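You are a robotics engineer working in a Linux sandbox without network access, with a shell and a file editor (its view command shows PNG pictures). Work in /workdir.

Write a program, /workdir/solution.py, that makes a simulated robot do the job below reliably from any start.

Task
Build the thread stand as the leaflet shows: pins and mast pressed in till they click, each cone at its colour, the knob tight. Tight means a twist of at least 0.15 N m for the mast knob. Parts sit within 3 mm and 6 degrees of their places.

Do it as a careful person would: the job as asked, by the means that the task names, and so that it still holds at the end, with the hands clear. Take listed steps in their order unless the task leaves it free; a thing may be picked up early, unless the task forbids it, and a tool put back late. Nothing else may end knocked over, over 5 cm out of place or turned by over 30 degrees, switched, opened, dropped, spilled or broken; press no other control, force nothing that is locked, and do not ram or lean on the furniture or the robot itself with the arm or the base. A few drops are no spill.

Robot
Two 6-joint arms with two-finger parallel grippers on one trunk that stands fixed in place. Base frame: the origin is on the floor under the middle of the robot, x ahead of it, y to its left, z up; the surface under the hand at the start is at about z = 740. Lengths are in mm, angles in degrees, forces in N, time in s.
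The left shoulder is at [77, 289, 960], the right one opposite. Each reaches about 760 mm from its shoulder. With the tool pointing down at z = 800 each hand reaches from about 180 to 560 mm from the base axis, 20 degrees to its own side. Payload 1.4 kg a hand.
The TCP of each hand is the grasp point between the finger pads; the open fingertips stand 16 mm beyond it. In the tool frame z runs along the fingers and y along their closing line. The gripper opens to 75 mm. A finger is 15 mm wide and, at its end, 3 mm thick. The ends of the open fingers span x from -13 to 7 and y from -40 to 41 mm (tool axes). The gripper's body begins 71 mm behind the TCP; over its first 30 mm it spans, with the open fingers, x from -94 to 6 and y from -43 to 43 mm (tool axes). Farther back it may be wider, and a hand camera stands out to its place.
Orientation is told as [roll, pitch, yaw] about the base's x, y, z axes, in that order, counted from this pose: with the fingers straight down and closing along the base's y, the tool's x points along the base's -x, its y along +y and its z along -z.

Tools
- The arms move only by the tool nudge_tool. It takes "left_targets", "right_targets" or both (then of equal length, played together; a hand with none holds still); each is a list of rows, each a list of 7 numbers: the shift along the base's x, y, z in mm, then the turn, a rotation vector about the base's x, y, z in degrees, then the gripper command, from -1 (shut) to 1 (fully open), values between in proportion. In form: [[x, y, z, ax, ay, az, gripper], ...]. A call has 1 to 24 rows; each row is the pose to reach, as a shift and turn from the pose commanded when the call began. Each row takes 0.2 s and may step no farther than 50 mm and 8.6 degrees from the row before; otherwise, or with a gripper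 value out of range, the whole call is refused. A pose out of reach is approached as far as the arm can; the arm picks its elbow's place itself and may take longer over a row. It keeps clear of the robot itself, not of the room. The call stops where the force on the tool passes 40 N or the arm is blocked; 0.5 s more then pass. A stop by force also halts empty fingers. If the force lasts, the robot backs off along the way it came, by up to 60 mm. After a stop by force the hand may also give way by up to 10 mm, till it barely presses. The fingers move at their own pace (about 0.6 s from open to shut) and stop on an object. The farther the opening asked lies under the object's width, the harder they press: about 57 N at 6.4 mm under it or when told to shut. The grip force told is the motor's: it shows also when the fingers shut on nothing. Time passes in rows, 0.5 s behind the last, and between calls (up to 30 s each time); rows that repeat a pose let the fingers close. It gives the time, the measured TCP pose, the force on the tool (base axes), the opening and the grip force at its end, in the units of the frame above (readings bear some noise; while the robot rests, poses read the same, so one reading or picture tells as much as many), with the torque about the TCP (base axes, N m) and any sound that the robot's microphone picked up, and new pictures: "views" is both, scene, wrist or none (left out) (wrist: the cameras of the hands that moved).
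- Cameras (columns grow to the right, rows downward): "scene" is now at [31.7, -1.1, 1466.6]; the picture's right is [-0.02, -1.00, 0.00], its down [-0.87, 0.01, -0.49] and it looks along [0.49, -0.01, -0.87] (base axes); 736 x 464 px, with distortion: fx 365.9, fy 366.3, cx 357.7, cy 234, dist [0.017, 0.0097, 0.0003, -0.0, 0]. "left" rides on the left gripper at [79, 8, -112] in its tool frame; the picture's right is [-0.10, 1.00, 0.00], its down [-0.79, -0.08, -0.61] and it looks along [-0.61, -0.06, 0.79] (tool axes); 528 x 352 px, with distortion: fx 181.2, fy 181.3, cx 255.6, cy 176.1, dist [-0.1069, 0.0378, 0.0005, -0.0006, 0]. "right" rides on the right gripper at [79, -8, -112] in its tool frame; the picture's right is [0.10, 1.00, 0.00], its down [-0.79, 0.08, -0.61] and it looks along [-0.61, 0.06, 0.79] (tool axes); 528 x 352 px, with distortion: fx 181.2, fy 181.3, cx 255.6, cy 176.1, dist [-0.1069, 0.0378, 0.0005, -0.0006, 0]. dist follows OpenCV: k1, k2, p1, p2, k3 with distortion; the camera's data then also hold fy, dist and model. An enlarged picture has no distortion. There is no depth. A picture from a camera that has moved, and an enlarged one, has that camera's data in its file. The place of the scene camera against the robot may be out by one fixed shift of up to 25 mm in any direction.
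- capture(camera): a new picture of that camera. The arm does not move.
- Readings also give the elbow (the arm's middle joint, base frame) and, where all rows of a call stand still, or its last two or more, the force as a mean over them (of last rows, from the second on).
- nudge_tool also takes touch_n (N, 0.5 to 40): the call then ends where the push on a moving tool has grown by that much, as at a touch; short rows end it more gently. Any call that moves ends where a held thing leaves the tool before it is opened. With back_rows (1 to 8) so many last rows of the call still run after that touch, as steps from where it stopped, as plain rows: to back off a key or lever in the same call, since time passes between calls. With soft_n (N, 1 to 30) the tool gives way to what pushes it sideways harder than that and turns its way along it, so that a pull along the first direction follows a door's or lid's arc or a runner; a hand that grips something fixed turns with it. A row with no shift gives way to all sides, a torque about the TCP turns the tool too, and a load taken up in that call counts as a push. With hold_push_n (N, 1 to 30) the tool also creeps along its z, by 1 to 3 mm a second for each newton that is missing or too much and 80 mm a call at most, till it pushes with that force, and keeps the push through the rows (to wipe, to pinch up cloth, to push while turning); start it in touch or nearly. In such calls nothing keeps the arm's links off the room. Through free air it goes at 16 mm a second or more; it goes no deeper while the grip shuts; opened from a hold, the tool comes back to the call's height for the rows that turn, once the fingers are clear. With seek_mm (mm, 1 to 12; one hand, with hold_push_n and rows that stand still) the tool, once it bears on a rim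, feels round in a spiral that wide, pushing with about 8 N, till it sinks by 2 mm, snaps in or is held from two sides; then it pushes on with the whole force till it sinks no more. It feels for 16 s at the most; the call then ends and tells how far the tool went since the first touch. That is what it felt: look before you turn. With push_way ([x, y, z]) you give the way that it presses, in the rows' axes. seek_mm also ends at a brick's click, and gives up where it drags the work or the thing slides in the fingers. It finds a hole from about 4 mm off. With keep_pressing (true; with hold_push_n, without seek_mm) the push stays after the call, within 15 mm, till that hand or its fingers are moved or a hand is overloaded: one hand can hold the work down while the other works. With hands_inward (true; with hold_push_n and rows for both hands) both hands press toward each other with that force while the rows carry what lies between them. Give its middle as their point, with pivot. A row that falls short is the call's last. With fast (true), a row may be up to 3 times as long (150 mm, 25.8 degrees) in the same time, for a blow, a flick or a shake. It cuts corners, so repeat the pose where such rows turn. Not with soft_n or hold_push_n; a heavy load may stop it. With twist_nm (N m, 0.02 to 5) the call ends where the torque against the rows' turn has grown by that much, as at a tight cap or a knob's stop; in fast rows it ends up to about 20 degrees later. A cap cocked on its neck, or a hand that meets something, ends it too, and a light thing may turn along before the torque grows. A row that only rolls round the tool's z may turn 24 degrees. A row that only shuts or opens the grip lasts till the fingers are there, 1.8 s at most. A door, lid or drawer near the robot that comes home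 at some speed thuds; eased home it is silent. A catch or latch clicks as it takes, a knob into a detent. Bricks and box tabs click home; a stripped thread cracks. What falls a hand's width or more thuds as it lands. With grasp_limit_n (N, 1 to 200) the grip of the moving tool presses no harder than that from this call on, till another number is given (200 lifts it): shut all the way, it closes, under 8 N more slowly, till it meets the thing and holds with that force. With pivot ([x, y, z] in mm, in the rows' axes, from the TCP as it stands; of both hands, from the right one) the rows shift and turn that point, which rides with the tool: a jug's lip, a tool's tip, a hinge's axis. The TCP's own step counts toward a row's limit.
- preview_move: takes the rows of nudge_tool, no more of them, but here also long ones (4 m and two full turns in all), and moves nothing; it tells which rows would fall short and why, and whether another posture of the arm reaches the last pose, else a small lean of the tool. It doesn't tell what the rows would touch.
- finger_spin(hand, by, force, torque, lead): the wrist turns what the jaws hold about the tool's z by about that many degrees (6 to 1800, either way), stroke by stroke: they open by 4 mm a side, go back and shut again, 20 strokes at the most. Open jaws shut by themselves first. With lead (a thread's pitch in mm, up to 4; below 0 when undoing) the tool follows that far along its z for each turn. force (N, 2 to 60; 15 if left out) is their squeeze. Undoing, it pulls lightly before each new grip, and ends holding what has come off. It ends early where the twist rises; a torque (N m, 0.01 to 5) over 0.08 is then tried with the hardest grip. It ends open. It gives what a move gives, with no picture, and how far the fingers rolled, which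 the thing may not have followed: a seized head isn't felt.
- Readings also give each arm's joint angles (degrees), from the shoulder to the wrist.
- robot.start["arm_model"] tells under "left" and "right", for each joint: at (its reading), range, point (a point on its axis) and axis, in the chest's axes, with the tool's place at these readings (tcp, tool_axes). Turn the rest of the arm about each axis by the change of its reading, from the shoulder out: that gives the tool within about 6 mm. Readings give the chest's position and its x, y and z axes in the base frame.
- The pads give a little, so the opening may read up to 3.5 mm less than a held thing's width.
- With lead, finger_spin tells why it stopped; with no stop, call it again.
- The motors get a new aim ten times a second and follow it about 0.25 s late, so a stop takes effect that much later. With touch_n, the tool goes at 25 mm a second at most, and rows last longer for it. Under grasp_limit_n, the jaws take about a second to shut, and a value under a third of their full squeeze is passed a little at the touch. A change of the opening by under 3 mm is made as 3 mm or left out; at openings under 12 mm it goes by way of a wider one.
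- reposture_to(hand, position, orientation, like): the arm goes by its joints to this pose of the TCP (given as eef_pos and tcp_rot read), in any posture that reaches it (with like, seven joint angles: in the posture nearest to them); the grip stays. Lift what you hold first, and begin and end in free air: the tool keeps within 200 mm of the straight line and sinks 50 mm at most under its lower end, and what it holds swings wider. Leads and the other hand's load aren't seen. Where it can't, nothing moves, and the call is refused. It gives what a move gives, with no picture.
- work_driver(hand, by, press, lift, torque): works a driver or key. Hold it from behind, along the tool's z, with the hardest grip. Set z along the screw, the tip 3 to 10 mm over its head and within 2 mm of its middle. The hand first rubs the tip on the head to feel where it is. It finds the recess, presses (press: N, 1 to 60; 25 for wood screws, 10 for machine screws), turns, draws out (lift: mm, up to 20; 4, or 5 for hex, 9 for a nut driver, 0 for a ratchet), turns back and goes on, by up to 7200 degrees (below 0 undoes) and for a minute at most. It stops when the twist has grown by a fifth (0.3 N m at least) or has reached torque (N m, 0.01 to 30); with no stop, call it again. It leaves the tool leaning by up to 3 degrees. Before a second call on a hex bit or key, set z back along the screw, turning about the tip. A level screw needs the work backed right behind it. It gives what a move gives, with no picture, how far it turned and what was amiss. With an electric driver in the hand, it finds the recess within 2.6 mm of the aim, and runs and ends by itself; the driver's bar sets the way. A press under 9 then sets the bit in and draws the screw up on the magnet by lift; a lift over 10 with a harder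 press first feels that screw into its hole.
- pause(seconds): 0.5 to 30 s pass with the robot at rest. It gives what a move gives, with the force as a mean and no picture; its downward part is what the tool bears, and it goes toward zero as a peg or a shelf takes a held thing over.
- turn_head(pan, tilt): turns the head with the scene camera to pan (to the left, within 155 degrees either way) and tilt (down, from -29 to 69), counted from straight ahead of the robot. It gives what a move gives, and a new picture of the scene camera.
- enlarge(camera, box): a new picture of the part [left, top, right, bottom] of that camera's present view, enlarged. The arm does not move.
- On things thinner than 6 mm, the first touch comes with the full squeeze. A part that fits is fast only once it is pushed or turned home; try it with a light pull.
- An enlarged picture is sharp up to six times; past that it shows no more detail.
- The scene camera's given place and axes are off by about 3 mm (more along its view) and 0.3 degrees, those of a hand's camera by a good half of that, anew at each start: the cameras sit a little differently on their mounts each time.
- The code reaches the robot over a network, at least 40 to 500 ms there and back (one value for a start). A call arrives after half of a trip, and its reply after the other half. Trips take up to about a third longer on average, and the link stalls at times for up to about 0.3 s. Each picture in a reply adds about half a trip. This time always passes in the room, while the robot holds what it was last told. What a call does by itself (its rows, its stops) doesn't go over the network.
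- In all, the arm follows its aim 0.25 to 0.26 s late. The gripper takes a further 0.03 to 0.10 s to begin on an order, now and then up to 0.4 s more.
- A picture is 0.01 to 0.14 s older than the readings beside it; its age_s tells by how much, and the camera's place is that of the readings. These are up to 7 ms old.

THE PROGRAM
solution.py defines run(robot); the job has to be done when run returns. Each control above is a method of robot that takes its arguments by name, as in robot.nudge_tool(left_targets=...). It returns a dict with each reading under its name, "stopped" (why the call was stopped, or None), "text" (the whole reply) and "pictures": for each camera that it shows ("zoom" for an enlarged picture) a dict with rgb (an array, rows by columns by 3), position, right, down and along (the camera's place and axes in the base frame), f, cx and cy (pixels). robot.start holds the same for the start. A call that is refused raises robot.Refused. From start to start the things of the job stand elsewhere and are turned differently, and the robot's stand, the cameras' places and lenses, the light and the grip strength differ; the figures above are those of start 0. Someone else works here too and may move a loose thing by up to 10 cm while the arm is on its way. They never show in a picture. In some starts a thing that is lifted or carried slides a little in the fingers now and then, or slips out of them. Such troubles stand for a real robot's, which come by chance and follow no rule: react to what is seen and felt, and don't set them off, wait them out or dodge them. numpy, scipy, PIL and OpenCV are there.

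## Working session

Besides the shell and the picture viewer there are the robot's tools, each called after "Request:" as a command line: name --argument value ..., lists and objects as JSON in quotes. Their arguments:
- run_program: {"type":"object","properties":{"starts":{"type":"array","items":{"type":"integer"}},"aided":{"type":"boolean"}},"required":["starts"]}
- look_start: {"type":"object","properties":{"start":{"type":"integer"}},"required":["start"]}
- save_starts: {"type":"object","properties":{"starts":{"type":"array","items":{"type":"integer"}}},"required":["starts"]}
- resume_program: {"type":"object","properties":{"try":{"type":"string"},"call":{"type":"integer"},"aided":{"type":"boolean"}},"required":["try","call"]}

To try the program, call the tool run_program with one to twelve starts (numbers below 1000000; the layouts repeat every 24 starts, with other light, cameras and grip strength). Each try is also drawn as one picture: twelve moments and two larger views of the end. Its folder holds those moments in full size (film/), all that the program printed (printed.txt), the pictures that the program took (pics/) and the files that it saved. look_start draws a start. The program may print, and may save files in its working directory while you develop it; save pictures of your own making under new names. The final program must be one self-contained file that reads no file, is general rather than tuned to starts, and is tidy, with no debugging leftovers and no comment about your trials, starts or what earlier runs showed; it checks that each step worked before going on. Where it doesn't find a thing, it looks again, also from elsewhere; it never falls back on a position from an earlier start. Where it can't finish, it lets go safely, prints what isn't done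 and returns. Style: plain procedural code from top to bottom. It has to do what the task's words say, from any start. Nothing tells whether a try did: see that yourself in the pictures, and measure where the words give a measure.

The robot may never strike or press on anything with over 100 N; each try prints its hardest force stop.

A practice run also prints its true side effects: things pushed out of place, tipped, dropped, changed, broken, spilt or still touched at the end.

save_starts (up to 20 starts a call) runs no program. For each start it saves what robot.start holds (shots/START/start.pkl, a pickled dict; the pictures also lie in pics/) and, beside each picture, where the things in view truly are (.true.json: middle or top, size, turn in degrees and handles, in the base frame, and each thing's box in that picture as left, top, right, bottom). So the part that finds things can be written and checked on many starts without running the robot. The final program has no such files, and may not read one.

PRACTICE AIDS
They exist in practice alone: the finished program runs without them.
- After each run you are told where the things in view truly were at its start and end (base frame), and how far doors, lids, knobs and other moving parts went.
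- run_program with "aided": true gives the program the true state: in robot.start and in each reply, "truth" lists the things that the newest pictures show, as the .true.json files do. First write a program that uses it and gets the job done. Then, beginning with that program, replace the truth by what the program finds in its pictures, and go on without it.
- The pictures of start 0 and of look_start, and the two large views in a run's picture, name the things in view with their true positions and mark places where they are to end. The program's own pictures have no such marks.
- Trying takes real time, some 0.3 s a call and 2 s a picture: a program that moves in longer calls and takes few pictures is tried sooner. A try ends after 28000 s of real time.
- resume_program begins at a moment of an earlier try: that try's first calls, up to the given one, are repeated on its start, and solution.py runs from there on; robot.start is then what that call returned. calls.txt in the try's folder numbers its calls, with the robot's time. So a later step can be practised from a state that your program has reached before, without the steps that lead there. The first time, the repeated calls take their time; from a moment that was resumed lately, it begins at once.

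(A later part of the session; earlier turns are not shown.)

Request:
run_program --starts '[96,98,99,102,105,107,108,112,114,119]'

```text
start 96: the program ran to its end; ended at 1341 s after 929 calls; force stops 0; side effects: none; picture: runs/030_start96/film.png
truly, at the start (base frame, mm): felt disc middle [380.0, 335.0, 761.0], turned -90.0 degrees; cone holder middle [385.0, -202.0, 766.0], turned 66.0 degrees; yellow overlock cone middle [458.0, 329.0, 793.0], turned -73.0 degrees; felt disc middle [380.0, 250.0, 761.0], turned -90.0 degrees; cone holder middle [391.0, -382.0, 755.0], turned -22.0 degrees; green overlock cone middle [640.0, 340.0, 782.0], turned 162.0 degrees; felt disc middle [295.0, 335.0, 761.0], turned -90.0 degrees; cone holder middle [299.0, -211.0, 766.0], turned -110.0 degrees; red overlock cone middle [456.0, 225.0, 793.0], turned 18.0 degrees; felt disc middle [295.0, 250.0, 761.0], turned -90.0 degrees; cone holder middle [248.0, -213.0, 766.0], turned 172.0 degrees; blue overlock cone middle [640.0, 258.0, 782.0], turned 178.0 degrees; thread guide bar middle [320.0, 20.0, 763.0], turned -90.0 degrees; spool pin middle [545.0, -203.0, 792.0], turned -90.0 degrees; spool pin middle [545.0, -248.0, 792.0], turned -90.0 degrees; spool pin middle [545.0, -293.0, 792.0], turned -90.0 degrees
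truly, at the end (base frame, mm): felt disc middle [490.0, -42.0, 771.0], turned -150.0 degrees; cone holder middle [490.0, 132.0, 789.0], turned 97.0 degrees; yellow overlock cone middle [489.0, 133.0, 816.0], turned -118.0 degrees; felt disc middle [491.0, 62.0, 771.0], turned -120.0 degrees; cone holder middle [490.0, 62.0, 789.0], turned 99.0 degrees; green overlock cone middle [490.0, 63.0, 816.0], turned 147.0 degrees; felt disc middle [491.0, 132.0, 771.0], turned 151.0 degrees; cone holder middle [490.0, -42.0, 789.0], turned -126.0 degrees; red overlock cone middle [490.0, -41.0, 816.0], turned -13.0 degrees; felt disc middle [490.0, -112.0, 771.0], turned -135.0 degrees; cone holder middle [490.0, -112.0, 789.0], turned 95.0 degrees; blue overlock cone middle [490.0, -111.0, 816.0], turned 133.0 degrees; thread guide bar middle [490.0, 10.0, 921.0], turned -90.0 degrees; spool pin middle [490.0, -112.0, 799.0], turned -91.0 degrees; guide mast middle [490.0, 10.0, 846.0], turned -91.0 degrees; mast knob middle [490.0, 10.0, 935.0], turned -30.0 degrees
The thread stand is built.

start 98: the program ran to its end; ended at 1218 s after 678 calls; force stops 0; side effects: none; picture: runs/030_start98/film.png
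truly, at the start (base frame, mm): felt disc middle [430.0, 335.0, 761.0], turned -90.0 degrees; cone holder middle [303.0, -101.0, 766.0], turned 72.0 degrees; yellow overlock cone middle [547.0, 345.0, 793.0], turned 107.0 degrees; felt disc middle [430.0, 250.0, 761.0], turned -90.0 degrees; cone holder middle [281.0, -167.0, 755.0], turned -118.0 degrees; green overlock cone middle [687.0, 298.0, 782.0], turned -157.0 degrees; felt disc middle [345.0, 335.0, 761.0], turned -90.0 degrees; cone holder middle [429.0, -350.0, 766.0], turned 169.0 degrees; red overlock cone middle [515.0, 250.0, 793.0], turned -90.0 degrees; felt disc middle [345.0, 250.0, 761.0], turned -90.0 degrees; cone holder middle [305.0, -233.0, 766.0], turned 69.0 degrees; blue overlock cone middle [577.0, 269.0, 793.0], turned 86.0 degrees; thread guide bar middle [370.0, 20.0, 763.0], turned -90.0 degrees; spool pin middle [595.0, -203.0, 792.0], turned -90.0 degrees; spool pin middle [595.0, -248.0, 792.0], turned -90.0 degrees; spool pin middle [595.0, -293.0, 792.0], turned -90.0 degrees
truly, at the end (base frame, mm): felt disc middle [541.0, -42.0, 771.0], turned -121.0 degrees; cone holder middle [541.0, 131.0, 789.0], turned 38.0 degrees; yellow overlock cone middle [667.0, 12.0, 758.0], turned 13.0 degrees; felt disc middle [540.0, 62.0, 771.0], turned -150.0 degrees; cone holder middle [540.0, -111.0, 789.0], turned 157.0 degrees; green overlock cone middle [540.0, 62.0, 816.0], turned -142.0 degrees; felt disc middle [541.0, 131.0, 771.0], turned -165.0 degrees; cone holder middle [540.0, 61.0, 789.0], turned -176.0 degrees; red overlock cone middle [540.0, -42.0, 816.0], turned -120.0 degrees; felt disc middle [539.0, -112.0, 771.0], turned -135.0 degrees; cone holder middle [541.0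, -42.0, 789.0], turned 150.0 degrees; blue overlock cone middle [540.0, -110.0, 816.0], turned 27.0 degrees; thread guide bar middle [370.0, 20.0, 763.0], turned -90.0 degrees; spool pin middle [540.0, -112.0, 798.0], turned -77.0 degrees; spool pin middle [541.0, 131.0, 798.0], turned -47.0 degrees; guide mast middle [540.0, 10.0, 846.0], turned -91.0 degrees
Stopped: a cone is out of reach. Not done: guide bar, knob, last check.

start 99: the program ran to its end; ended at 1339 s after 900 calls; force stops 0; side effects: none; picture: runs/030_start99/film.png
truly, at the start (base frame, mm): felt disc middle [380.0, 185.0, 761.0], turned -90.0 degrees; cone holder middle [393.0, -115.0, 766.0], turned -88.0 degrees; yellow overlock cone middle [499.0, 223.0, 793.0], turned 18.0 degrees; felt disc middle [380.0, 100.0, 761.0], turned -90.0 degrees; cone holder middle [408.0, -415.0, 766.0], turned 42.0 degrees; green overlock cone middle [649.0, 192.0, 782.0], turned 159.0 degrees; felt disc middle [295.0, 185.0, 761.0], turned -90.0 degrees; cone holder middle [248.0, -485.0, 766.0], turned -117.0 degrees; red overlock cone middle [472.0, 72.0, 793.0], turned 94.0 degrees; felt disc middle [295.0, 100.0, 761.0], turned -90.0 degrees; cone holder middle [282.0, -185.0, 766.0], turned -65.0 degrees; blue overlock cone middle [542.0, 125.0, 793.0], turned -104.0 degrees; thread guide bar middle [320.0, -130.0, 763.0], turned -90.0 degrees; spool pin middle [545.0, -353.0, 792.0], turned -90.0 degrees; spool pin middle [545.0, -398.0, 792.0], turned -90.0 degrees; spool pin middle [545.0, -443.0, 792.0], turned -90.0 degrees
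truly, at the end (base frame, mm): felt disc middle [490.0, -89.0, 771.0], turned -119.0 degrees; cone holder middle [490.0, -88.0, 789.0], turned -88.0 degrees; yellow overlock cone middle [489.0, -17.0, 816.0], turned -12.0 degrees; felt disc middle [490.0, -262.0, 771.0], turned -73.0 degrees; cone holder middle [490.0, -18.0, 789.0], turned 88.0 degrees; green overlock cone middle [491.0, -87.0, 816.0], turned 86.0 degrees; felt disc middle [490.0, -18.0, 771.0], turned -75.0 degrees; cone holder middle [490.0, -191.0, 789.0], turned 17.0 degrees; red overlock cone middle [488.0, -192.0, 816.0], turned 107.0 degrees; felt disc middle [490.0, -193.0, 771.0], turned -94.0 degrees; cone holder middle [490.0, -262.0, 789.0], turned -69.0 degrees; blue overlock cone middle [489.0, -261.0, 816.0], turned -149.0 degrees; thread guide bar middle [490.0, -140.0, 921.0], turned 90.0 degrees; spool pin middle [490.0, -18.0, 798.0], turned -46.0 degrees; guide mast middle [490.0, -140.0, 846.0], turned -90.0 degrees; mast knob middle [490.0, -140.0, 935.0], turned 167.0 degrees
The thread stand is built.

start 102: the program ran to its end; ended at 1558 s after 871 calls; force stops 0; side effects: none; picture: runs/030_start102/film.png
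truly, at the start (base frame, mm): felt disc middle [380.0, 185.0, 761.0], turned -90.0 degrees; cone holder middle [404.0, -169.0, 766.0], turned 131.0 degrees; yellow overlock cone middle [465.0, 185.0, 793.0], turned -90.0 degrees; felt disc middle [380.0, 100.0, 761.0], turned -90.0 degrees; cone holder middle [299.0, -299.0, 766.0], turned 35.0 degrees; green overlock cone middle [570.0, 208.0, 793.0], turned -90.0 degrees; felt disc middle [295.0, 185.0, 761.0], turned -90.0 degrees; cone holder middle [403.0, -410.0, 766.0], turned -136.0 degrees; red overlock cone middle [465.0, 100.0, 793.0], turned -90.0 degrees; felt disc middle [295.0, 100.0, 761.0], turned -90.0 degrees; cone holder middle [220.0, -149.0, 751.0], turned -99.0 degrees; blue overlock cone middle [550.0, 100.0, 793.0], turned -90.0 degrees; thread guide bar middle [320.0, -130.0, 763.0], turned -90.0 degrees; spool pin middle [545.0, -353.0, 792.0], turned -90.0 degrees; spool pin middle [545.0, -398.0, 792.0], turned -90.0 degrees; spool pin middle [545.0, -443.0, 792.0], turned -90.0 degrees
truly, at the end (base frame, mm): felt disc middle [490.0, -17.0, 771.0], turned -119.0 degrees; cone holder middle [490.0, -88.0, 789.0], turned 150.0 degrees; yellow overlock cone middle [491.0, -17.0, 816.0], turned -118.0 degrees; felt disc middle [490.0, -261.0, 771.0], turned -75.0 degrees; cone holder middle [490.0, -192.0, 789.0], turned -8.0 degrees; green overlock cone middle [491.0, -87.0, 816.0], turned -120.0 degrees; felt disc middle [490.0, -87.0, 771.0], turned -120.0 degrees; cone holder middle [491.0, -18.0, 789.0], turned -85.0 degrees; red overlock cone middle [490.0, -192.0, 816.0], turned -75.0 degrees; felt disc middle [490.0, -191.0, 771.0], turned -104.0 degrees; cone holder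 middle [490.0, -262.0, 789.0], turned -173.0 degrees; blue overlock cone middle [490.0, -261.0, 816.0], turned -121.0 degrees; thread guide bar middle [490.0, -140.0, 921.0], turned 90.0 degrees; spool pin middle [490.0, -18.0, 799.0], turned -45.0 degrees; guide mast middle [490.0, -140.0, 846.0], turned -90.0 degrees; mast knob middle [490.0, -140.0, 935.0], turned -77.0 degrees
The thread stand is built.

start 105: the program ran to its end; ended at 1425 s after 920 calls; force stops 0; side effects: none; picture: runs/030_start105/film.png
truly, at the start (base frame, mm): felt disc middle [380.0, 185.0, 761.0], turned -90.0 degrees; cone holder middle [253.0, -381.0, 766.0], turned -80.0 degrees; yellow overlock cone middle [491.0, 215.0, 793.0], turned -172.0 degrees; felt disc middle [380.0, 100.0, 761.0], turned -90.0 degrees; cone holder middle [216.0, -315.0, 751.0], turned -87.0 degrees; green overlock cone middle [624.0, 153.0, 782.0], turned 51.0 degrees; felt disc middle [295.0, 185.0, 761.0], turned -90.0 degrees; cone holder middle [316.0, -307.0, 766.0], turned 47.0 degrees; red overlock cone middle [465.0, 100.0, 793.0], turned -90.0 degrees; felt disc middle [295.0, 100.0, 761.0], turned -90.0 degrees; cone holder middle [280.0, -134.0, 766.0], turned -75.0 degrees; blue overlock cone middle [538.0, 121.0, 793.0], turned 37.0 degrees; thread guide bar middle [320.0, -130.0, 763.0], turned -90.0 degrees; spool pin middle [545.0, -353.0, 792.0], turned -90.0 degrees; spool pin middle [545.0, -398.0, 792.0], turned -90.0 degrees; spool pin middle [545.0, -443.0, 792.0], turned -90.0 degrees
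truly, at the end (base frame, mm): felt disc middle [490.0, -87.0, 771.0], turned -115.0 degrees; cone holder middle [490.0, -88.0, 789.0], turned -130.0 degrees; yellow overlock cone middle [491.0, -17.0, 816.0], turned 158.0 degrees; felt disc middle [491.0, -262.0, 771.0], turned -73.0 degrees; cone holder middle [491.0, -262.0, 789.0], turned 141.0 degrees; green overlock cone middle [490.0, -90.0, 816.0], turned -41.0 degrees; felt disc middle [491.0, -18.0, 771.0], turned -60.0 degrees; cone holder middle [490.0, -18.0, 789.0], turned 17.0 degrees; red overlock cone middle [489.0, -192.0, 816.0], turned -75.0 degrees; felt disc middle [490.0, -191.0, 771.0], turned -100.0 degrees; cone holder middle [490.0, -193.0, 789.0], turned 16.0 degrees; blue overlock cone middle [491.0, -262.0, 816.0], turned 4.0 degrees; thread guide bar middle [490.0, -140.0, 921.0], turned -90.0 degrees; spool pin middle [490.0, -18.0, 798.0], turned -45.0 degrees; guide mast middle [490.0, -140.0, 846.0], turned -91.0 degrees; mast knob middle [490.0, -140.0, 935.0], turned -137.0 degrees
The thread stand is built.

start 107: the program ran to its end; ended at 1385 s after 903 calls; force stops 0; side effects: none; picture: runs/030_start107/film.png
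truly, at the start (base frame, mm): felt disc middle [380.0, 235.0, 761.0], turned -90.0 degrees; cone holder middle [275.0, -123.0, 766.0], turned 78.0 degrees; yellow overlock cone middle [458.0, 277.0, 793.0], turned -141.0 degrees; felt disc middle [380.0, 150.0, 761.0], turned -90.0 degrees; cone holder middle [256.0, -456.0, 766.0], turned -61.0 degrees; green overlock cone middle [555.0, 278.0, 793.0], turned 144.0 degrees; felt disc middle [295.0, 235.0, 761.0], turned -90.0 degrees; cone holder middle [323.0, -362.0, 766.0], turned 160.0 degrees; red overlock cone middle [470.0, 178.0, 793.0], turned 149.0 degrees; felt disc middle [295.0, 150.0, 761.0], turned -90.0 degrees; cone holder middle [407.0, -462.0, 766.0], turned 17.0 degrees; blue overlock cone middle [554.0, 114.0, 793.0], turned 98.0 degrees; thread guide bar middle [320.0, -80.0, 763.0], turned -90.0 degrees; spool pin middle [545.0, -303.0, 792.0], turned -90.0 degrees; spool pin middle [545.0, -348.0, 792.0], turned -90.0 degrees; spool pin middle [545.0, -393.0, 792.0], turned -90.0 degrees
truly, at the end (base frame, mm): felt disc middle [490.0, -38.0, 771.0], turned -151.0 degrees; cone holder middle [490.0, -212.0, 789.0], turned 94.0 degrees; yellow overlock cone middle [489.0, 32.0, 816.0], turned 173.0 degrees; felt disc middle [491.0, -212.0, 771.0], turned -104.0 degrees; cone holder middle [491.0, -38.0, 789.0], turned 69.0 degrees; green overlock cone middle [490.0, -38.0, 816.0], turned 114.0 degrees; felt disc middle [491.0, 32.0, 771.0], turned -89.0 degrees; cone holder middle [491.0, -142.0, 789.0], turned -2.0 degrees; red overlock cone middle [491.0, -141.0, 816.0], turned 43.0 degrees; felt disc middle [489.0, -143.0, 771.0], turned -155.0 degrees; cone holder middle [491.0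, 32.0, 789.0], turned 79.0 degrees; blue overlock cone middle [490.0, -212.0, 816.0], turned 83.0 degrees; thread guide bar middle [490.0, -90.0, 921.0], turned -90.0 degrees; spool pin middle [490.0, 32.0, 799.0], turned -45.0 degrees; guide mast middle [490.0, -90.0, 846.0], turned -90.0 degrees; mast knob middle [490.0, -90.0, 935.0], turned 165.0 degrees
The thread stand is built.

start 108: the program ran to its end; ended at 1558 s after 884 calls; force stops 0; side effects: none; picture: runs/030_start108/film.png
truly, at the start (base frame, mm): felt disc middle [380.0, 235.0, 761.0], turned -90.0 degrees; cone holder middle [376.0, -420.0, 766.0], turned 84.0 degrees; yellow overlock cone middle [467.0, 268.0, 793.0], turned 42.0 degrees; felt disc middle [380.0, 150.0, 761.0], turned -90.0 degrees; cone holder middle [588.0, -478.0, 755.0], turned 25.0 degrees; green overlock cone middle [550.0, 269.0, 793.0], turned 69.0 degrees; felt disc middle [295.0, 235.0, 761.0], turned -90.0 degrees; cone holder middle [262.0, -199.0, 766.0], turned 71.0 degrees; red overlock cone middle [499.0, 113.0, 793.0], turned -168.0 degrees; felt disc middle [295.0, 150.0, 761.0], turned -90.0 degrees; cone holder middle [255.0, -94.0, 766.0], turned -31.0 degrees; blue overlock cone middle [642.0, 217.0, 782.0], turned 20.0 degrees; thread guide bar middle [320.0, -80.0, 763.0], turned -90.0 degrees; spool pin middle [545.0, -303.0, 792.0], turned -90.0 degrees; spool pin middle [545.0, -348.0, 792.0], turned -90.0 degrees; spool pin middle [545.0, -393.0, 792.0], turned -90.0 degrees
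truly, at the end (base frame, mm): felt disc middle [491.0, -38.0, 771.0], turned -135.0 degrees; cone holder middle [490.0, -38.0, 789.0], turned 100.0 degrees; yellow overlock cone middle [491.0, 33.0, 816.0], turned -3.0 degrees; felt disc middle [491.0, -212.0, 771.0], turned -104.0 degrees; green overlock cone middle [490.0, -37.0, 816.0], turned 24.0 degrees; felt disc middle [490.0, 31.0, 771.0], turned -91.0 degrees; cone holder middle [489.0, -142.0, 789.0], turned 33.0 degrees; red overlock cone middle [490.0, -142.0, 816.0], turned 146.0 degrees; felt disc middle [490.0, -141.0, 771.0], turned -105.0 degrees; cone holder middle [490.0, 32.0, 789.0], turned -77.0 degrees; blue overlock cone middle [490.0, -210.0, 816.0], turned -40.0 degrees; thread guide bar middle [490.0, -90.0, 921.0], turned -90.0 degrees; spool pin middle [490.0, 32.0, 798.0], turned -45.0 degrees; guide mast middle [490.0, -90.0, 846.0], turned -90.0 degrees; mast knob middle [490.0, -90.0, 935.0], turned 46.0 degrees; yellow t-shirt middle [517.0, -696.0, 766.0], its own corners (two of the hem, then the upper outer ends) [[535.0, -704.0, 741.0], [501.0, -646.0, 741.0], [479.0, -609.0, 745.0], [583.0, -769.0, 741.0]], the middle of its top edge [516.0, -581.0, 741.0], 24% lying open
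The thread stand is built.

start 112: the program ran to its end; ended at 1491 s after 884 calls; force stops 0; side effects: none; picture: runs/030_start112/film.png
truly, at the start (base frame, mm): felt disc middle [430.0, 235.0, 761.0], turned -90.0 degrees; cone holder middle [455.0, -22.0, 766.0], turned -121.0 degrees; yellow overlock cone middle [515.0, 235.0, 793.0], turned -90.0 degrees; felt disc middle [430.0, 150.0, 761.0], turned -90.0 degrees; cone holder middle [320.0, -154.0, 766.0], turned -86.0 degrees; green overlock cone middle [604.0, 271.0, 793.0], turned -7.0 degrees; felt disc middle [345.0, 235.0, 761.0], turned -90.0 degrees; cone holder middle [396.0, -407.0, 766.0], turned -42.0 degrees; red overlock cone middle [515.0, 150.0, 793.0], turned -90.0 degrees; felt disc middle [345.0, 150.0, 761.0], turned -90.0 degrees; cone holder middle [306.0, -106.0, 766.0], turned 13.0 degrees; blue overlock cone middle [697.0, 179.0, 782.0], turned -106.0 degrees; thread guide bar middle [370.0, -80.0, 763.0], turned -90.0 degrees; spool pin middle [595.0, -303.0, 792.0], turned -90.0 degrees; spool pin middle [595.0, -348.0, 792.0], turned -90.0 degrees; spool pin middle [595.0, -393.0, 792.0], turned -90.0 degrees
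truly, at the end (base frame, mm): felt disc middle [541.0, 33.0, 771.0], turned -119.0 degrees; cone holder middle [540.0, 33.0, 789.0], turned -139.0 degrees; yellow overlock cone middle [540.0, 33.0, 816.0], turned -120.0 degrees; felt disc middle [540.0, -141.0, 771.0], turned -165.0 degrees; cone holder middle [541.0, -38.0, 789.0], turned -115.0 degrees; green overlock cone middle [542.0, -38.0, 816.0], turned -52.0 degrees; felt disc middle [540.0, -38.0, 771.0], turned -120.0 degrees; red overlock cone middle [540.0, -142.0, 816.0], turned -120.0 degrees; felt disc middle [539.0, -211.0, 771.0], turned -105.0 degrees; cone holder middle [540.0, -142.0, 789.0], turned -31.0 degrees; blue overlock cone middle [539.0, -212.0, 816.0], turned -124.0 degrees; thread guide bar middle [540.0, -90.0, 921.0], turned 89.0 degrees; spool pin middle [540.0, 32.0, 798.0], turned -60.0 degrees; guide mast middle [540.0, -90.0, 846.0], turned -90.0 degrees; mast knob middle [540.0, -90.0, 935.0], turned -34.0 degrees
The thread stand is built.

start 114: the program ran to its end; ended at 1378 s after 847 calls; force stops 0; side effects: none; picture: runs/030_start114/film.png
truly, at the start (base frame, mm): felt disc middle [380.0, 285.0, 761.0], turned -90.0 degrees; cone holder middle [438.0, -412.0, 766.0], turned -70.0 degrees; yellow overlock cone middle [499.0, 295.0, 793.0], turned 176.0 degrees; felt disc middle [380.0, 200.0, 761.0], turned -90.0 degrees; cone holder middle [387.0, -107.0, 766.0], turned -146.0 degrees; green overlock cone middle [624.0, 274.0, 782.0], turned 156.0 degrees; felt disc middle [295.0, 285.0, 761.0], turned -90.0 degrees; cone holder middle [453.0, -258.0, 766.0], turned 41.0 degrees; red overlock cone middle [491.0, 214.0,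 793.0], turned -132.0 degrees; felt disc middle [295.0, 200.0, 761.0], turned -90.0 degrees; cone holder middle [221.0, -239.0, 751.0], turned -68.0 degrees; blue overlock cone middle [571.0, 85.0, 793.0], turned -82.0 degrees; thread guide bar middle [320.0, -30.0, 763.0], turned -90.0 degrees; spool pin middle [545.0, -253.0, 792.0], turned -90.0 degrees; spool pin middle [545.0, -298.0, 792.0], turned -90.0 degrees; spool pin middle [545.0, -343.0, 792.0], turned -90.0 degrees
truly, at the end (base frame, mm): felt disc middle [491.0, 12.0, 771.0], turned -136.0 degrees; yellow overlock cone middle [491.0, 84.0, 816.0], turned 131.0 degrees; felt disc middle [491.0, -92.0, 771.0], turned -110.0 degrees; cone holder middle [491.0, 82.0, 789.0], turned -102.0 degrees; green overlock cone middle [491.0, 13.0, 816.0], turned 142.0 degrees; felt disc middle [491.0, 83.0, 771.0], turned -16.0 degrees; cone holder middle [490.0, 13.0, 789.0], turned 90.0 degrees; red overlock cone middle [490.0, -91.0, 816.0], turned -174.0 degrees; felt disc middle [490.0, -161.0, 771.0], turned -134.0 degrees; cone holder middle [490.0, -162.0, 789.0], turned 96.0 degrees; blue overlock cone middle [491.0, -161.0, 816.0], turned -97.0 degrees; thread guide bar middle [490.0, -40.0, 921.0], turned -90.0 degrees; spool pin middle [490.0, -162.0, 798.0], turned -76.0 degrees; guide mast middle [490.0, -40.0, 846.0], turned -90.0 degrees; mast knob middle [490.0, -40.0, 935.0], turned 173.0 degrees; yellow t-shirt middle [517.0, -646.0, 766.0], its own corners (two of the hem, then the upper outer ends) [[535.0, -654.0, 741.0], [501.0, -596.0, 741.0], [479.0, -559.0, 745.0], [583.0, -719.0, 741.0]], the middle of its top edge [516.0, -531.0, 741.0], 24% lying open
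The thread stand is built.

start 119: the program ran to its end; ended at 1646 s after 1143 calls; force stops 0; side effects: none; picture: runs/030_start119/film.png
truly, at the start (base frame, mm): felt disc middle [430.0, 235.0, 761.0], turned -90.0 degrees; cone holder middle [278.0, -283.0, 755.0], turned 136.0 degrees; yellow overlock cone middle [515.0, 235.0, 793.0], turned -90.0 degrees; felt disc middle [430.0, 150.0, 761.0], turned -90.0 degrees; cone holder middle [411.0, -185.0, 766.0], turned 90.0 degrees; green overlock cone middle [600.0, 235.0, 793.0], turned -90.0 degrees; felt disc middle [345.0, 235.0, 761.0], turned -90.0 degrees; cone holder middle [606.0, -537.0, 751.0], turned 57.0 degrees; red overlock cone middle [515.0, 150.0, 793.0], turned -90.0 degrees; felt disc middle [345.0, 150.0, 761.0], turned -90.0 degrees; cone holder middle [347.0, -360.0, 766.0], turned 121.0 degrees; blue overlock cone middle [600.0, 150.0, 793.0], turned -90.0 degrees; thread guide bar middle [370.0, -80.0, 763.0], turned -90.0 degrees; spool pin middle [595.0, -303.0, 792.0], turned -90.0 degrees; spool pin middle [595.0, -348.0, 792.0], turned -90.0 degrees; spool pin middle [595.0, -393.0, 792.0], turned -90.0 degrees
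truly, at the end (base frame, mm): felt disc middle [541.0, 33.0, 771.0], turned -103.0 degrees; cone holder middle [541.0, -38.0, 789.0], turned 54.0 degrees; yellow overlock cone middle [540.0, 33.0, 816.0], turned -120.0 degrees; felt disc middle [540.0, -212.0, 771.0], turned -105.0 degrees; cone holder middle [541.0, 32.0, 789.0], turned 105.0 degrees; green overlock cone middle [540.0, -36.0, 816.0], turned -119.0 degrees; felt disc middle [540.0, -38.0, 771.0], turned -135.0 degrees; red overlock cone middle [539.0, -142.0, 816.0], turned -121.0 degrees; felt disc middle [539.0, -142.0, 771.0], turned -100.0 degrees; cone holder middle [540.0, -142.0, 789.0], turned -36.0 degrees; blue overlock cone middle [539.0, -212.0, 816.0], turned -105.0 degrees; thread guide bar middle [541.0, -90.0, 921.0], turned 89.0 degrees; spool pin middle [540.0, 32.0, 798.0], turned -45.0 degrees; guide mast middle [540.0, -90.0, 846.0], turned -90.0 degrees; mast knob middle [540.0, -90.0, 935.0], turned -6.0 degrees
The thread stand is built.
```

```bash
cd /workdir/dev; cat lg.sh seg.sh; cd ../runs; grep -nE "PLAN|TROUBLE|HUNT|STOPPED|DONE|lost|putting|laying" 030_start98/log.txt | cut -c1-220 | tail -42
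```

```text
#!/bin/bash
# lg.sh RUN : short story of a run
grep -E "PLAN|TROUBLE|DONE|STOPPED|lost|FAILED|SAYS.*(passed|left the|slip|thud|crack|blocked|heard: [^s])|knob height" /workdir/runs/$1/log.txt | sed -E 's/ margin [0-9-]+ J \[[^]]*\]//g; s/==== PLAN/P/; s/ grip \[[^]]*\]//; s/ cpu.*//; s/say //; s/  +/ /g; s/SAYS nudge_tool //' | cut -c1-${2:-170}
#!/bin/bash
# seg.sh RUN lo hi [width]
awk -v lo=$2 -v hi=$3 '{n=substr($1,2)+0} n>=lo && n<=hi' /workdir/runs/$1/log.txt | grep -v -E "^\S+ \S+ +(lead|travel)|None \| stops so far" | sed -E 's/ +/ /g; s/stops so far.*//; s/\[ /[/g; s/ \]/]/g; s/; the commanded pose[^|]*//; s/SAYS nudge_tool //; s/the force on the tool changed by as much as was asked/TOUCH/; s/ \((left|right) hand\)//; s/ T \[[^]]*\]//; s/ at \[[^]]*\]//; s/ (left|right) / /' | cut -c1-${4:-170}
82:[73 129s] ==== PLAN pin right 7.3 from [  52. -303.  -18.] up to [  0.  52. -12.] last grip [-3.2  0.  60.1] tilt 37 margin 109 J [ 1. 42. 91.  7. 91.  3.] > tilt 38 margin 42 J [37. 57. 63. 22. 85. -5.] cpu 19
129:[131 216s] say DONE pin [0.2 0.1 0.3]
130:[131 216s] ==== PLAN pin right 6.89 from [  53. -258.  -18.] up to [ -0. -52. -12.] last grip [-3.1 -0.8 60.5] tilt 30 margin 75 J [ 5. 48. 78. 23. 86. -7.] > tilt 30 margin 67 J [29. 49. 75. 25. 90.  0.] cpu 22
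168:[175 283s] say DONE pin [0.4 0.1 0.5]
169:[175 283s] ==== PLAN pin right 6.67 from [  54. -214.  -18.] up to [  -1. -122.  -12.] last grip [-3.1 -0.8 60.5] tilt 30 margin 71 J [10. 49. 76. 23. 89. -3.] > tilt 30 margin 97 J [21. 42. 86. 20. 86. -6.] cpu 24
197:[207 334s] say DONE pin [0.4 0.1 0.5]
202:[212 334s] ==== PLAN disc right 9.73 from [-193.  242.  -10.] up to [  -1. -122.    0.] last grip [-1.8 -6.8 13.1] tilt 40 margin 38 J [62. 64. 60. 15. 82. -9.] > tilt 40 margin 146 J [ 20.  41. 103.  -5.  85.  -6.] 
225:[238 391s] say DONE disc [-0.6  0.1 -0. ]
226:[238 391s] ==== PLAN disc left 8.57 from [-107.  326.  -10.] up to [ -0. -52.   0.] last grip [-8.4 -0.  10. ] tilt 35 margin 75 J [ -7.  23. 137. -16.  86.  -7.] > tilt 35 margin 51 J [36. 59. 67. 18. 94.  4.] cpu 3
248:[265 441s] say DONE disc [0.5 0.2 0. ]
249:[265 441s] ==== PLAN disc left 8.25 from [-108.  241.  -10.] up to [ 0. 52.  0.] last grip [-6.9  0.  11.3] tilt 25 margin 120 J [  9.  27. 126.   2.  94.   6.] > tilt 25 margin 48 J [ 24.  57.  66.  36.  76. -35.] c
270:[292 489s] say DONE disc [0.1 0.  0. ]
271:[292 489s] ==== PLAN disc left 7.87 from [-192.  327.  -10.] up to [  1. 122.   0.] last grip [-5.3 -3.1 11.9] tilt 20 margin 58 J [ -5.  16. 141.   4.  98.  22.] > tilt 20 margin 61 J [ 19.  53.  72.  36.  81. -27.]
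293:[321 538s] say DONE disc [ 0.4 -0.3  0. ]
298:[326 538s] ==== PLAN holder left 8.41 from [-238. -109.  -18.] up to [  1. 122.   5.] last grip [-1.3  4.8 19.5] tilt 23 margin 112 J [ 58.  45.  92.  21.  84. -18.] > tilt 23 margin 73 J [20. 49. 78. 30. 92.  3.] cp
319:[356 597s] say DONE holder [-0.1  0.2 -0. ]
320:[356 597s] ==== PLAN holder right 8.93 from [-114. -359.  -18.] up to [ 0. 52.  5.] last grip [-5.4 -3.1 18. ] tilt 38 margin 89 J [-15.  25. 133.  -8.  65. -38.] > tilt 38 margin 48 J [37. 58. 65. 17. 86. -5.] cpu 4
343:[387 655s] say DONE holder [ 1.  -0.9  0. ]
344:[387 655s] ==== PLAN holder right 9.08 from [-237. -241.  -18.] up to [ -0. -52.   5.] last grip [-2.8  4.9 18.8] tilt 30 margin 52 J [ 28.  15. 143.  17. 120.  88.] > tilt 30 margin 72 J [30. 51. 76. 22. 98. 15.] cp
367:[414 704s] say DONE holder [ 0.5  0.8 -0. ]
368:[414 704s] ==== PLAN holder right 8.95 from [-260. -175.  -29.] up to [  -1. -122.    5.] last grip [-0.6  0.  21.4] tilt 15 margin 145 J [ 25.  37. 115.  40.  85.  25.] > tilt 15 margin 41 J [ 13.  57.  67.  50.  76
391:[443 754s] say DONE holder [-0.4 -0.2 -0. ]
396:[448 754s] ==== PLAN red left 7.55 from [-23. 241. -18.] up to [ -0. -52.   5.] last grip [-3.2  0.  50.1] tilt 38 margin 159 J [  8.  31. 115.  -3.  95.   4.] > tilt 38 margin 48 J [36. 55. 66. 22. 94.  3.] cpu 53
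416:[477 813s] say DONE red [ 0.8  0.2 -0. ]
417:[477 813s] ==== PLAN yellow left 6.97 from [ 10. 336. -18.] up to [  1. 122.   5.] last grip [-3.1 -0.8 50.5] tilt 30 margin 122 J [-4. 39. 96. 15. 95.  8.] > tilt 30 margin 98 J [20. 41. 87. 21. 92.  3.] cpu 57
437:[504 863s] say DONE yellow [ 1.2  0.3 -0. ]
438:[504 863s] ==== PLAN green left 8.63 from [150. 287. -29.] up to [ 0. 52.  5.] last grip [-3.1  0.8 63.6] tilt 45 margin 40 J [ -2.  61.  62.  13.  78. -14.] > tilt 45 margin 114 J [ 32.  40.  93.   7. 112.  22.] cpu
459:[529 910s] say DONE green [ 0.3 -0.  -0. ]
460:[529 910s] ==== PLAN blue left 10.76 from [ 39. 259. -18.] up to [  -1. -122.    5.] last grip [-3.1  0.  63.2] tilt 52 margin 164 J [  5.  35. 113. -22.  94.   1.] > tilt 52 margin 52 J [ 37.  56.  68.   5.  72. -16
482:[560 967s] say DONE blue [ 0.4  1.9 -0. ]
487:[565 967s] say DONE yellow [ 1.2  0.3 -0. ]
488:[565 967s] say DONE green [ 0.3  0.  -0. ]
489:[565 967s] say DONE red [ 0.8  0.2 -0. ]
490:[565 967s] say DONE blue [ 0.5  1.8 -0. ]
492:[567 967s] ==== PLAN mast right 8.42 from [-192. -309.  -18.] up to [  0.   0. -12.] last grip [ -3.2  -0.  138.1] tilt 38 margin 39 J [  0. -17. 146.  13.  91.   1.] > tilt 38 margin 33 J [ 38.  49.  57.  41. 112.  
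527:[604 1034s] say DONE mast [-0.2  0.   0.2]
540:[609 1034s] say DONE green [ 0.3 -0.  -0. ]
541:[609 1034s] say DONE red [ 0.9  0.2 -0. ]
542:[609 1034s] say DONE blue [ 0.6  1.8 -0. ]
543:[609 1034s] say HUNT yellow
582:[625 1086s] say HUNT yellow
688:[678 1217s] say STOPPED a cone is out of reach ['guide bar', 'knob', 'last check']
```

```bash
cd /workdir/runs; for d in 030_start*; do echo "== $d"; grep -E "TROUBLE|HUNT|STOPPED|WOUND|FELL|putting|laying|say lost|FAILED" $d/log.txt | cut -c1-170; done
```

```text
== 030_start102
[253 418s] locate FAILED
[451 767s] locate FAILED
== 030_start105
[142 195s] locate FAILED
[235 331s] locate FAILED
[450 642s] locate FAILED
[512 738s] locate FAILED
[582 836s] say TROUBLE the right hand was stopped on its way: stopped in row 17 (right hand): the held thing left the tool; the commanded pose is now the measured one
== 030_start107
[328 466s] locate FAILED
[364 525s] say TROUBLE the holder is not between the fingers
[452 664s] locate FAILED
== 030_start108
[275 464s] locate FAILED
[395 671s] locate FAILED
[396 671s] say TROUBLE the holder is not where it was
[401 680s] say HUNT holder
[409 696s] locate FAILED
[523 901s] locate FAILED
== 030_start112
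[233 369s] locate FAILED
[450 714s] locate FAILED
[507 819s] locate FAILED
[535 866s] say TROUBLE the cone is not where it was
== 030_start114
[162 251s] locate FAILED
== 030_start119
[245 342s] locate FAILED
[386 546s] say TROUBLE the right hand was stopped on its way: stopped in row 24 (right hand): the held thing left the tool; the commanded pose is now the measured one
[426 619s] locate FAILED
[580 849s] locate FAILED
[708 1001s] locate FAILED
[713 1007s] say TROUBLE the hand met something on its way down to the knob
[730 1037s] say TROUBLE the hand met something on its way down to the knob
[853 1152s] say TROUBLE the knob does not go into its place
[853 1152s] say putting back [-262.8 -120.3  -27.7]
== 030_start96
[167 236s] locate FAILED
[255 359s] locate FAILED
[289 405s] say TROUBLE the holder is not where it was
[326 467s] locate FAILED
[424 604s] locate FAILED
[673 910s] locate FAILED
== 030_start98
[42 79s] locate FAILED
[215 353s] locate FAILED
[506 871s] locate FAILED
[609 1034s] say HUNT yellow
[625 1086s] say HUNT yellow
[678 1217s] say STOPPED a cone is out of reach ['guide bar', 'knob', 'last check']
== 030_start99
[247 349s] locate FAILED
[370 522s] locate FAILED
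[433 612s] locate FAILED
[483 695s] locate FAILED
[601 850s] say TROUBLE the right hand was stopped on its way: stopped in row 9 (right hand): the held thing left the tool; the commanded pose is now the measured one
```

```bash
cd /workdir/runs; for d in 030_start*; do echo $d $(stat -c %y $d/film.png | cut -c1-19) $(stat -c %y $d/log.txt | cut -c1-19) $(ls -tr $d/*.jpg | head -1 | xargs stat -c %y | cut -c1-19); done; cd ../dev; ./seg.sh 030_start98 560 630 200; ls ../runs/030_start98 | sed -n '/^05[6-9]/p;/^06/p' | tr '\n' ' '
```

```text
030_start102 1970-01-01 00:00:00 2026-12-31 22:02:12 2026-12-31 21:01:57
030_start105 1970-01-01 00:00:00 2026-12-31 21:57:03 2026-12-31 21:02:22
030_start107 1970-01-01 00:00:00 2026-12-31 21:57:37 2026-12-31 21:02:19
030_start108 1970-01-01 00:00:00 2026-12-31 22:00:27 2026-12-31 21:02:32
030_start112 1970-01-01 00:00:00 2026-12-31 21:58:16 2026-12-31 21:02:00
030_start114 1970-01-01 00:00:00 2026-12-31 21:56:06 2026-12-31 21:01:59
030_start119 1970-01-01 00:00:00 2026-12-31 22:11:28 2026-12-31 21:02:18
030_start96 1970-01-01 00:00:00 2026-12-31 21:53:43 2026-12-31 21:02:25
030_start98 1970-01-01 00:00:00 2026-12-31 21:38:53 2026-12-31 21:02:35
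030_start99 1970-01-01 00:00:00 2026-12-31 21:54:12 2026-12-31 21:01:58
[560 967s] say inspect blue 1.04 0.84 [0.4 1.9 -0. 0. 0.2 0.] False
[560 967s] say DONE blue [0.4 1.9 -0.]
[562 967s] say inspect yellow 1.09 0.84 [1.2 0.3 -0. 0.1 -0.1 -0.] False
[563 967s] say inspect green 1.02 0.88 [0.3 0. -0. 0. 0. -0.] False
[564 967s] say inspect red 1.05 0.84 [0.8 0.2 -0. 0. -0. -0.] False
[565 967s] say inspect blue 1.04 0.86 [0.5 1.8 -0. 0. 0.1 -0.] False
[565 967s] say DONE yellow [1.2 0.3 -0.]
[565 967s] say DONE green [0.3 0. -0.]
[565 967s] say DONE red [0.8 0.2 -0.]
[565 967s] say DONE blue [0.5 1.8 -0.]
[567 967s] say inspect mast 0.82 0.91 [0.1 0.2 -0. -0. -0. -0.] False
[567 967s] ==== PLAN mast 8.42 from [-192. -309. -18.] up to [0. 0. -12.] last grip [-3.2 -0. 138.1] tilt 38 margin 39 J [0. -17. 146. 13. 91. 1.] > tilt 38 margin 33 J [38. 49. 57. 41. 112. 33.] cpu 
[569 977s] locate [0.3 0.5 0.6 0.5 -0.2 -0.1] 0.87 175
[570 977s] take mast [-0.8 -0.2 0.8 -0.1 0.7 0.6] 0.91 ev 0.87 w 27.8
[573 982s] settle 3 [0.1 0.8 0.] -0.87 [0.2 0.3 -0.1]
[574 986s] settle 0 [0.8 -0.3 0.] 0.45 [0.8 0. -0.2]
[575 987s] shut miss [-1.2 -0.6 -1. -0.5 -0. -0.1] F [-1.0, -0.2, 3.6] w 13.3 g 54.1
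[576 987s] None | heard: thud
[579 996s] locate [-1.4 0.1 0. 0.1 0. 0.1] 0.92 77
[581 996s] say head [-0.1 -0.1 0.] 1.0 163
[581 996s] held mast [-1.2 0.4 0.7 -0.2 -0.3 -0.] 0.95 ev 0.9 w 13.3
[581 996s] say offer 0 0
[583 1000s] locate [-0.5 0.1 -0.4 0. -0.1 0.1] 0.92 76
[588 1008s] settle 5 [0.3 0.6 0.] 1.76 [0. 0.2 0.2]
[589 1010s] say dipped [-0.7 0.3 1.9] [-4.1, -2.5, -1.1]
[591 1012s] locate WIDE [0.5 -0.9 -1.6 0.1 -0.1 0.1] 0.94 95
[592 1012s] say dip [-1.5 -1. 7.3] read [-0.4 -1.4 6.1] tilt 0.31 [1.7, 1.5, 0.8]
[593 1014s] press 2 miss [0.3 -0.1 1.4 0.2 0.1 -0.2] F [2.4, 1.6, 3.2] w 13.3 g 53.9
[594 1016s] press 8 miss [0. -0.3 -0.3 0.2 0.3 -0.] F [-0.3, 0.3, 6.7] w 13.3 g 54.2
[595 1017s] press 14 miss [-1.2 0.4 -2. 0.3 0.4 0.1] F [1.1, 1.2, 12.1] w 13.3 g 54.3
[596 1019s] press 20 miss [-2.9 -1.5 -3.9 0.1 0.7 0.2] F [-0.8, 1.3, 15.2] w 13.3 g 54.3
[597 1019s] None | heard: snap
[597 1020s] press 26 miss [-3.8 -1.3 -6.7 -0.1 1.1 0.2] F [0.0, 0.4, 19.7] w 13.3 g 53.9
[597 1020s] press 32 miss [-3.8 -1.3 -6.7 -0.1 1.1 0.2] F [0.0, 0.4, 19.7] w 13.3 g 53.9
[598 1022s] press eased miss [0.7 0. -0.4 0.2 0.1 -0.2] F [-4.7, -3.7, -2.1] w 13.3 g 54.2
[604 1034s] say inspect mast 0.94 0.91 [-0.2 0. 0.2 0. 0.1 -0.2] True
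[604 1034s] say DONE mast [-0.2 0. 0.2]
[606 1034s] say inspect yellow -0.57 0.2 [0.1 -0.3 0. -0. 0. -0.] False
[606 1034s] odd 0.61 0.63 [124.6 1.7 -8.] [-0.1 1. -0.2]
[606 1034s] odd 0.33 0.5 [118.9 -5.5 7.2] [0.2 -1. 0.1]
[606 1034s] odd 0.14 0.47 [103.3 12.1 14.2] [-0.7 -0.1 0.7]
[606 1034s] odd 0.38 0.37 [118.8 5.6 0.2] [-0.6 0.8 0.3]
[606 1034s] odd -0.29 0.36 [6.2 -52.4 87.7] [0.4 0. 0.9]
[606 1034s] odd -0.31 0.21 [-8.2 -35. 86.8] [-0.3 0.4 0.9]
[606 1034s] odd -0.26 0.26 [19.3 27.1 80.1] [0.4 -0.5 0.7]
[606 1034s] found yellow 0.62 [136. -47. -5.] [-0.2 1. -0.1]
[607 1034s] say inspect green 1.02 0.87 [0.3 -0. -0. -0. 0. -0.] False
[608 1034s] say inspect red 1.06 0.86 [0.9 0.2 -0. 0. -0. -0.] False
[609 1034s] say inspect blue 1.03 0.84 [0.6 1.8 -0. 0. 0.1 -0.] False
[609 1034s] say DONE green [0.3 -0. -0.]
[609 1034s] say DONE red [0.9 0.2 -0.]
[609 1034s] say DONE blue [0.6 1.8 -0.]
[609 1034s] say HUNT yellow
[612 1049s] locate [-1. -0.5 0.3 0.1 0. 0.1] 0.85 264
[612 1049s] locate WIDE [-2. -1.1 0. 0.2 -0.1 0.1] 0.84 263
[613 1049s] odd 0.45 0.56 [121.5 -2. -4.3] [-0.1 1. -0.1]
[613 1049s] odd 0.63 0.82 [128.3 2. -11.3] [-0.2 1. -0.1]
[613 1049s] odd 0.26 0.54 [119.9 1.8 -4.6] [0.2 0.9 -0.4]
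[613 1049s] odd 0.47 0.55 [116.2 -6.3 1.4] [-0.1 1. -0.1]
[613 1049s] odd -0.15 0.39 [24.5 -57.1 77.9] [0.6 0.2 0.8]
[613 1049s] odd 0.04 0.3 [20.5 -50.2 71.8] [0.6 -0.1 0.8]
[613 1049s] odd 0.0 0.27 [3.1 -61.8 94.4] [0.2 -0. 1.]
[613 1049s] found yellow 0.59 [134. -41. -5.] [-0.2 1. -0.1]
[614 1049s] odd 0.44 0.48 [121. -2.7 -3.5] [-0.1 1. -0.2]
[614 1049s] odd 0.55 0.76 [128.6 2.6 -11.4] [-0.1 1. -0.1]
[614 1049s] odd 0.11 0.33 [116.4 -12.7 1.9] [0.3 -0.9 -0.3]
[614 1049s] odd 0.26 0.38 [103.2 -22.1 17.6] [-0. -0.9 0.5]
[614 1049s] odd -0.12 0.36 [25.8 -54.6 76.4] [0.6 0.1 0.8]
[614 1049s] odd 0.04 0.21 [7. -60.4 91.1] [0.2 -0. 1.]
[614 1049s] odd -0.01 0.19 [16.4 -51.2 75.4] [0.6 -0.1 0.8]
[614 1049s] found yellow 0.68 [134. -40. -5.] [-0.2 1. -0.1]
[618 1070s] locate [-0.2 -0.4 0.1 -0.2 -0.1 0.] 0.95 242
[619 1070s] odd -0.72 0.24 [15.1 117.4 91.7] [0.3 0. 1.]
[619 1070s] odd -0.59 0.42 [8.1 116.1 81.3] [0.3 0.2 0.9]
[619 1070s] odd -0.57 0.42 [5.2 121. 68.5] [0.3 0.2 0.9]
[619 1070s] found yellow 0.0
[621 1074s] locate [-0.2 0.3 -0.7 -0.1 -0.1 0.2] 0.89 284
[622 1074s] found yellow 0.79 [132. -39. -5.] [-0.2 1. -0.1]
[623 1074s] odd 0.94 0.79 [129.1 0.2 -14.1] [-0.2 1. -0.1]
[623 1074s] odd 0.42 0.41 [117.1 10.7 1.7] [-0.3 0.9 0.2]
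[623 1074s] odd 0.26 0.39 [106.5 12.4 10.5] [0.3 -0.9 0.3]
[623 1074s] odd 0.14 0.31 [113.4 7.2 6.4] [-0.1 -0.9 0.3]
[623 1074s] odd -0.32 0.22 [7.4 78.9 78.7] [0.3 0.4 0.9]
[623 1074s] odd -0.43 0.23 [-6.6 116.2 79.1] [-0.2 -0. 1.]
[623 1074s] odd -0.35 0.23 [7.2 93.5 80.5] [-0.1 -0.7 0.7]
[623 1074s] found yellow 0.86 [137. -41. -11.] [-0.2 1. -0.1]
[625 1086s] say HUNT yellow
[628 1095s] locate [-0.4 -0.2 0. 0. -0. 0.] 0.83 255
[628 1095s] locate WIDE [-1.4 -0.6 -0.4 0.1 -0.3 0.] 0.83 256
[629 1095s] odd 0.47 0.62 [122.1 -2. -5.] [-0.1 1. -0.1]
[629 1095s] odd 0.47 0.56 [122.2 -3.4 -4.6] [-0.3 1. 0.]
[629 1095s] odd 0.29 0.45 [113.5 -8.9 2.9] [-0.2 1. 0.1]
[629 1095s] odd 0.27 0.36 [117.9 -6.2 -0.3] [0.6 -0.8 -0.]
[629 1095s] odd -0.13 0.36 [24. -57.5 76.6] [0.6 0.2 0.8]
[629 1095s] odd 0.06 0.24 [5.4 -61.1 89.3] [0.2 -0. 1.]
[629 1095s] odd -0.17 0.21 [12.6 -68.9 85.5] [0.2 -0.4 0.9]
[629 1095s] found yellow 0.0
0560_inspect.jpg 0560_inspect.pkl 0560_survey.jpg 0560_survey.pkl 0562_inspect.jpg 0562_inspect.pkl 0563_inspect.jpg 0563_inspect.pkl 0564_inspect.jpg 0564_inspect.pkl 0565_inspect.jpg 0565_inspect.pkl 0565_survey.jpg 0565_survey.pkl 0567_inspect.jpg 0567_inspect.pkl 0567_survey.jpg 0567_survey.pkl 0570_take.jpg 0570_take.pkl 0581_held.jpg 0581_held.pkl 0581_heldH.jpg 0592_gauge.jpg 0604_inspect.jpg 0604_inspect.pkl 0604_survey.jpg 0604_survey.pkl 0606_inspect.jpg 0606_inspect.pkl 0607_inspect.jpg 0607_inspect.pkl 0608_inspect.jpg 0608_inspect.pkl 0609_inspect.jpg 0609_inspect.pkl 0609_survey.jpg 0609_survey.pkl 0614_hunt.jpg 0614_hunt.pkl 0623_hunt.jpg 0623_hunt.pkl 0625_survey.jpg 0625_survey.pkl 0638_hunt.jpg 0638_hunt.pkl 0654_hunt.jpg 0654_hunt.pkl 0678_survey.jpg 0678_survey.pkl 
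```

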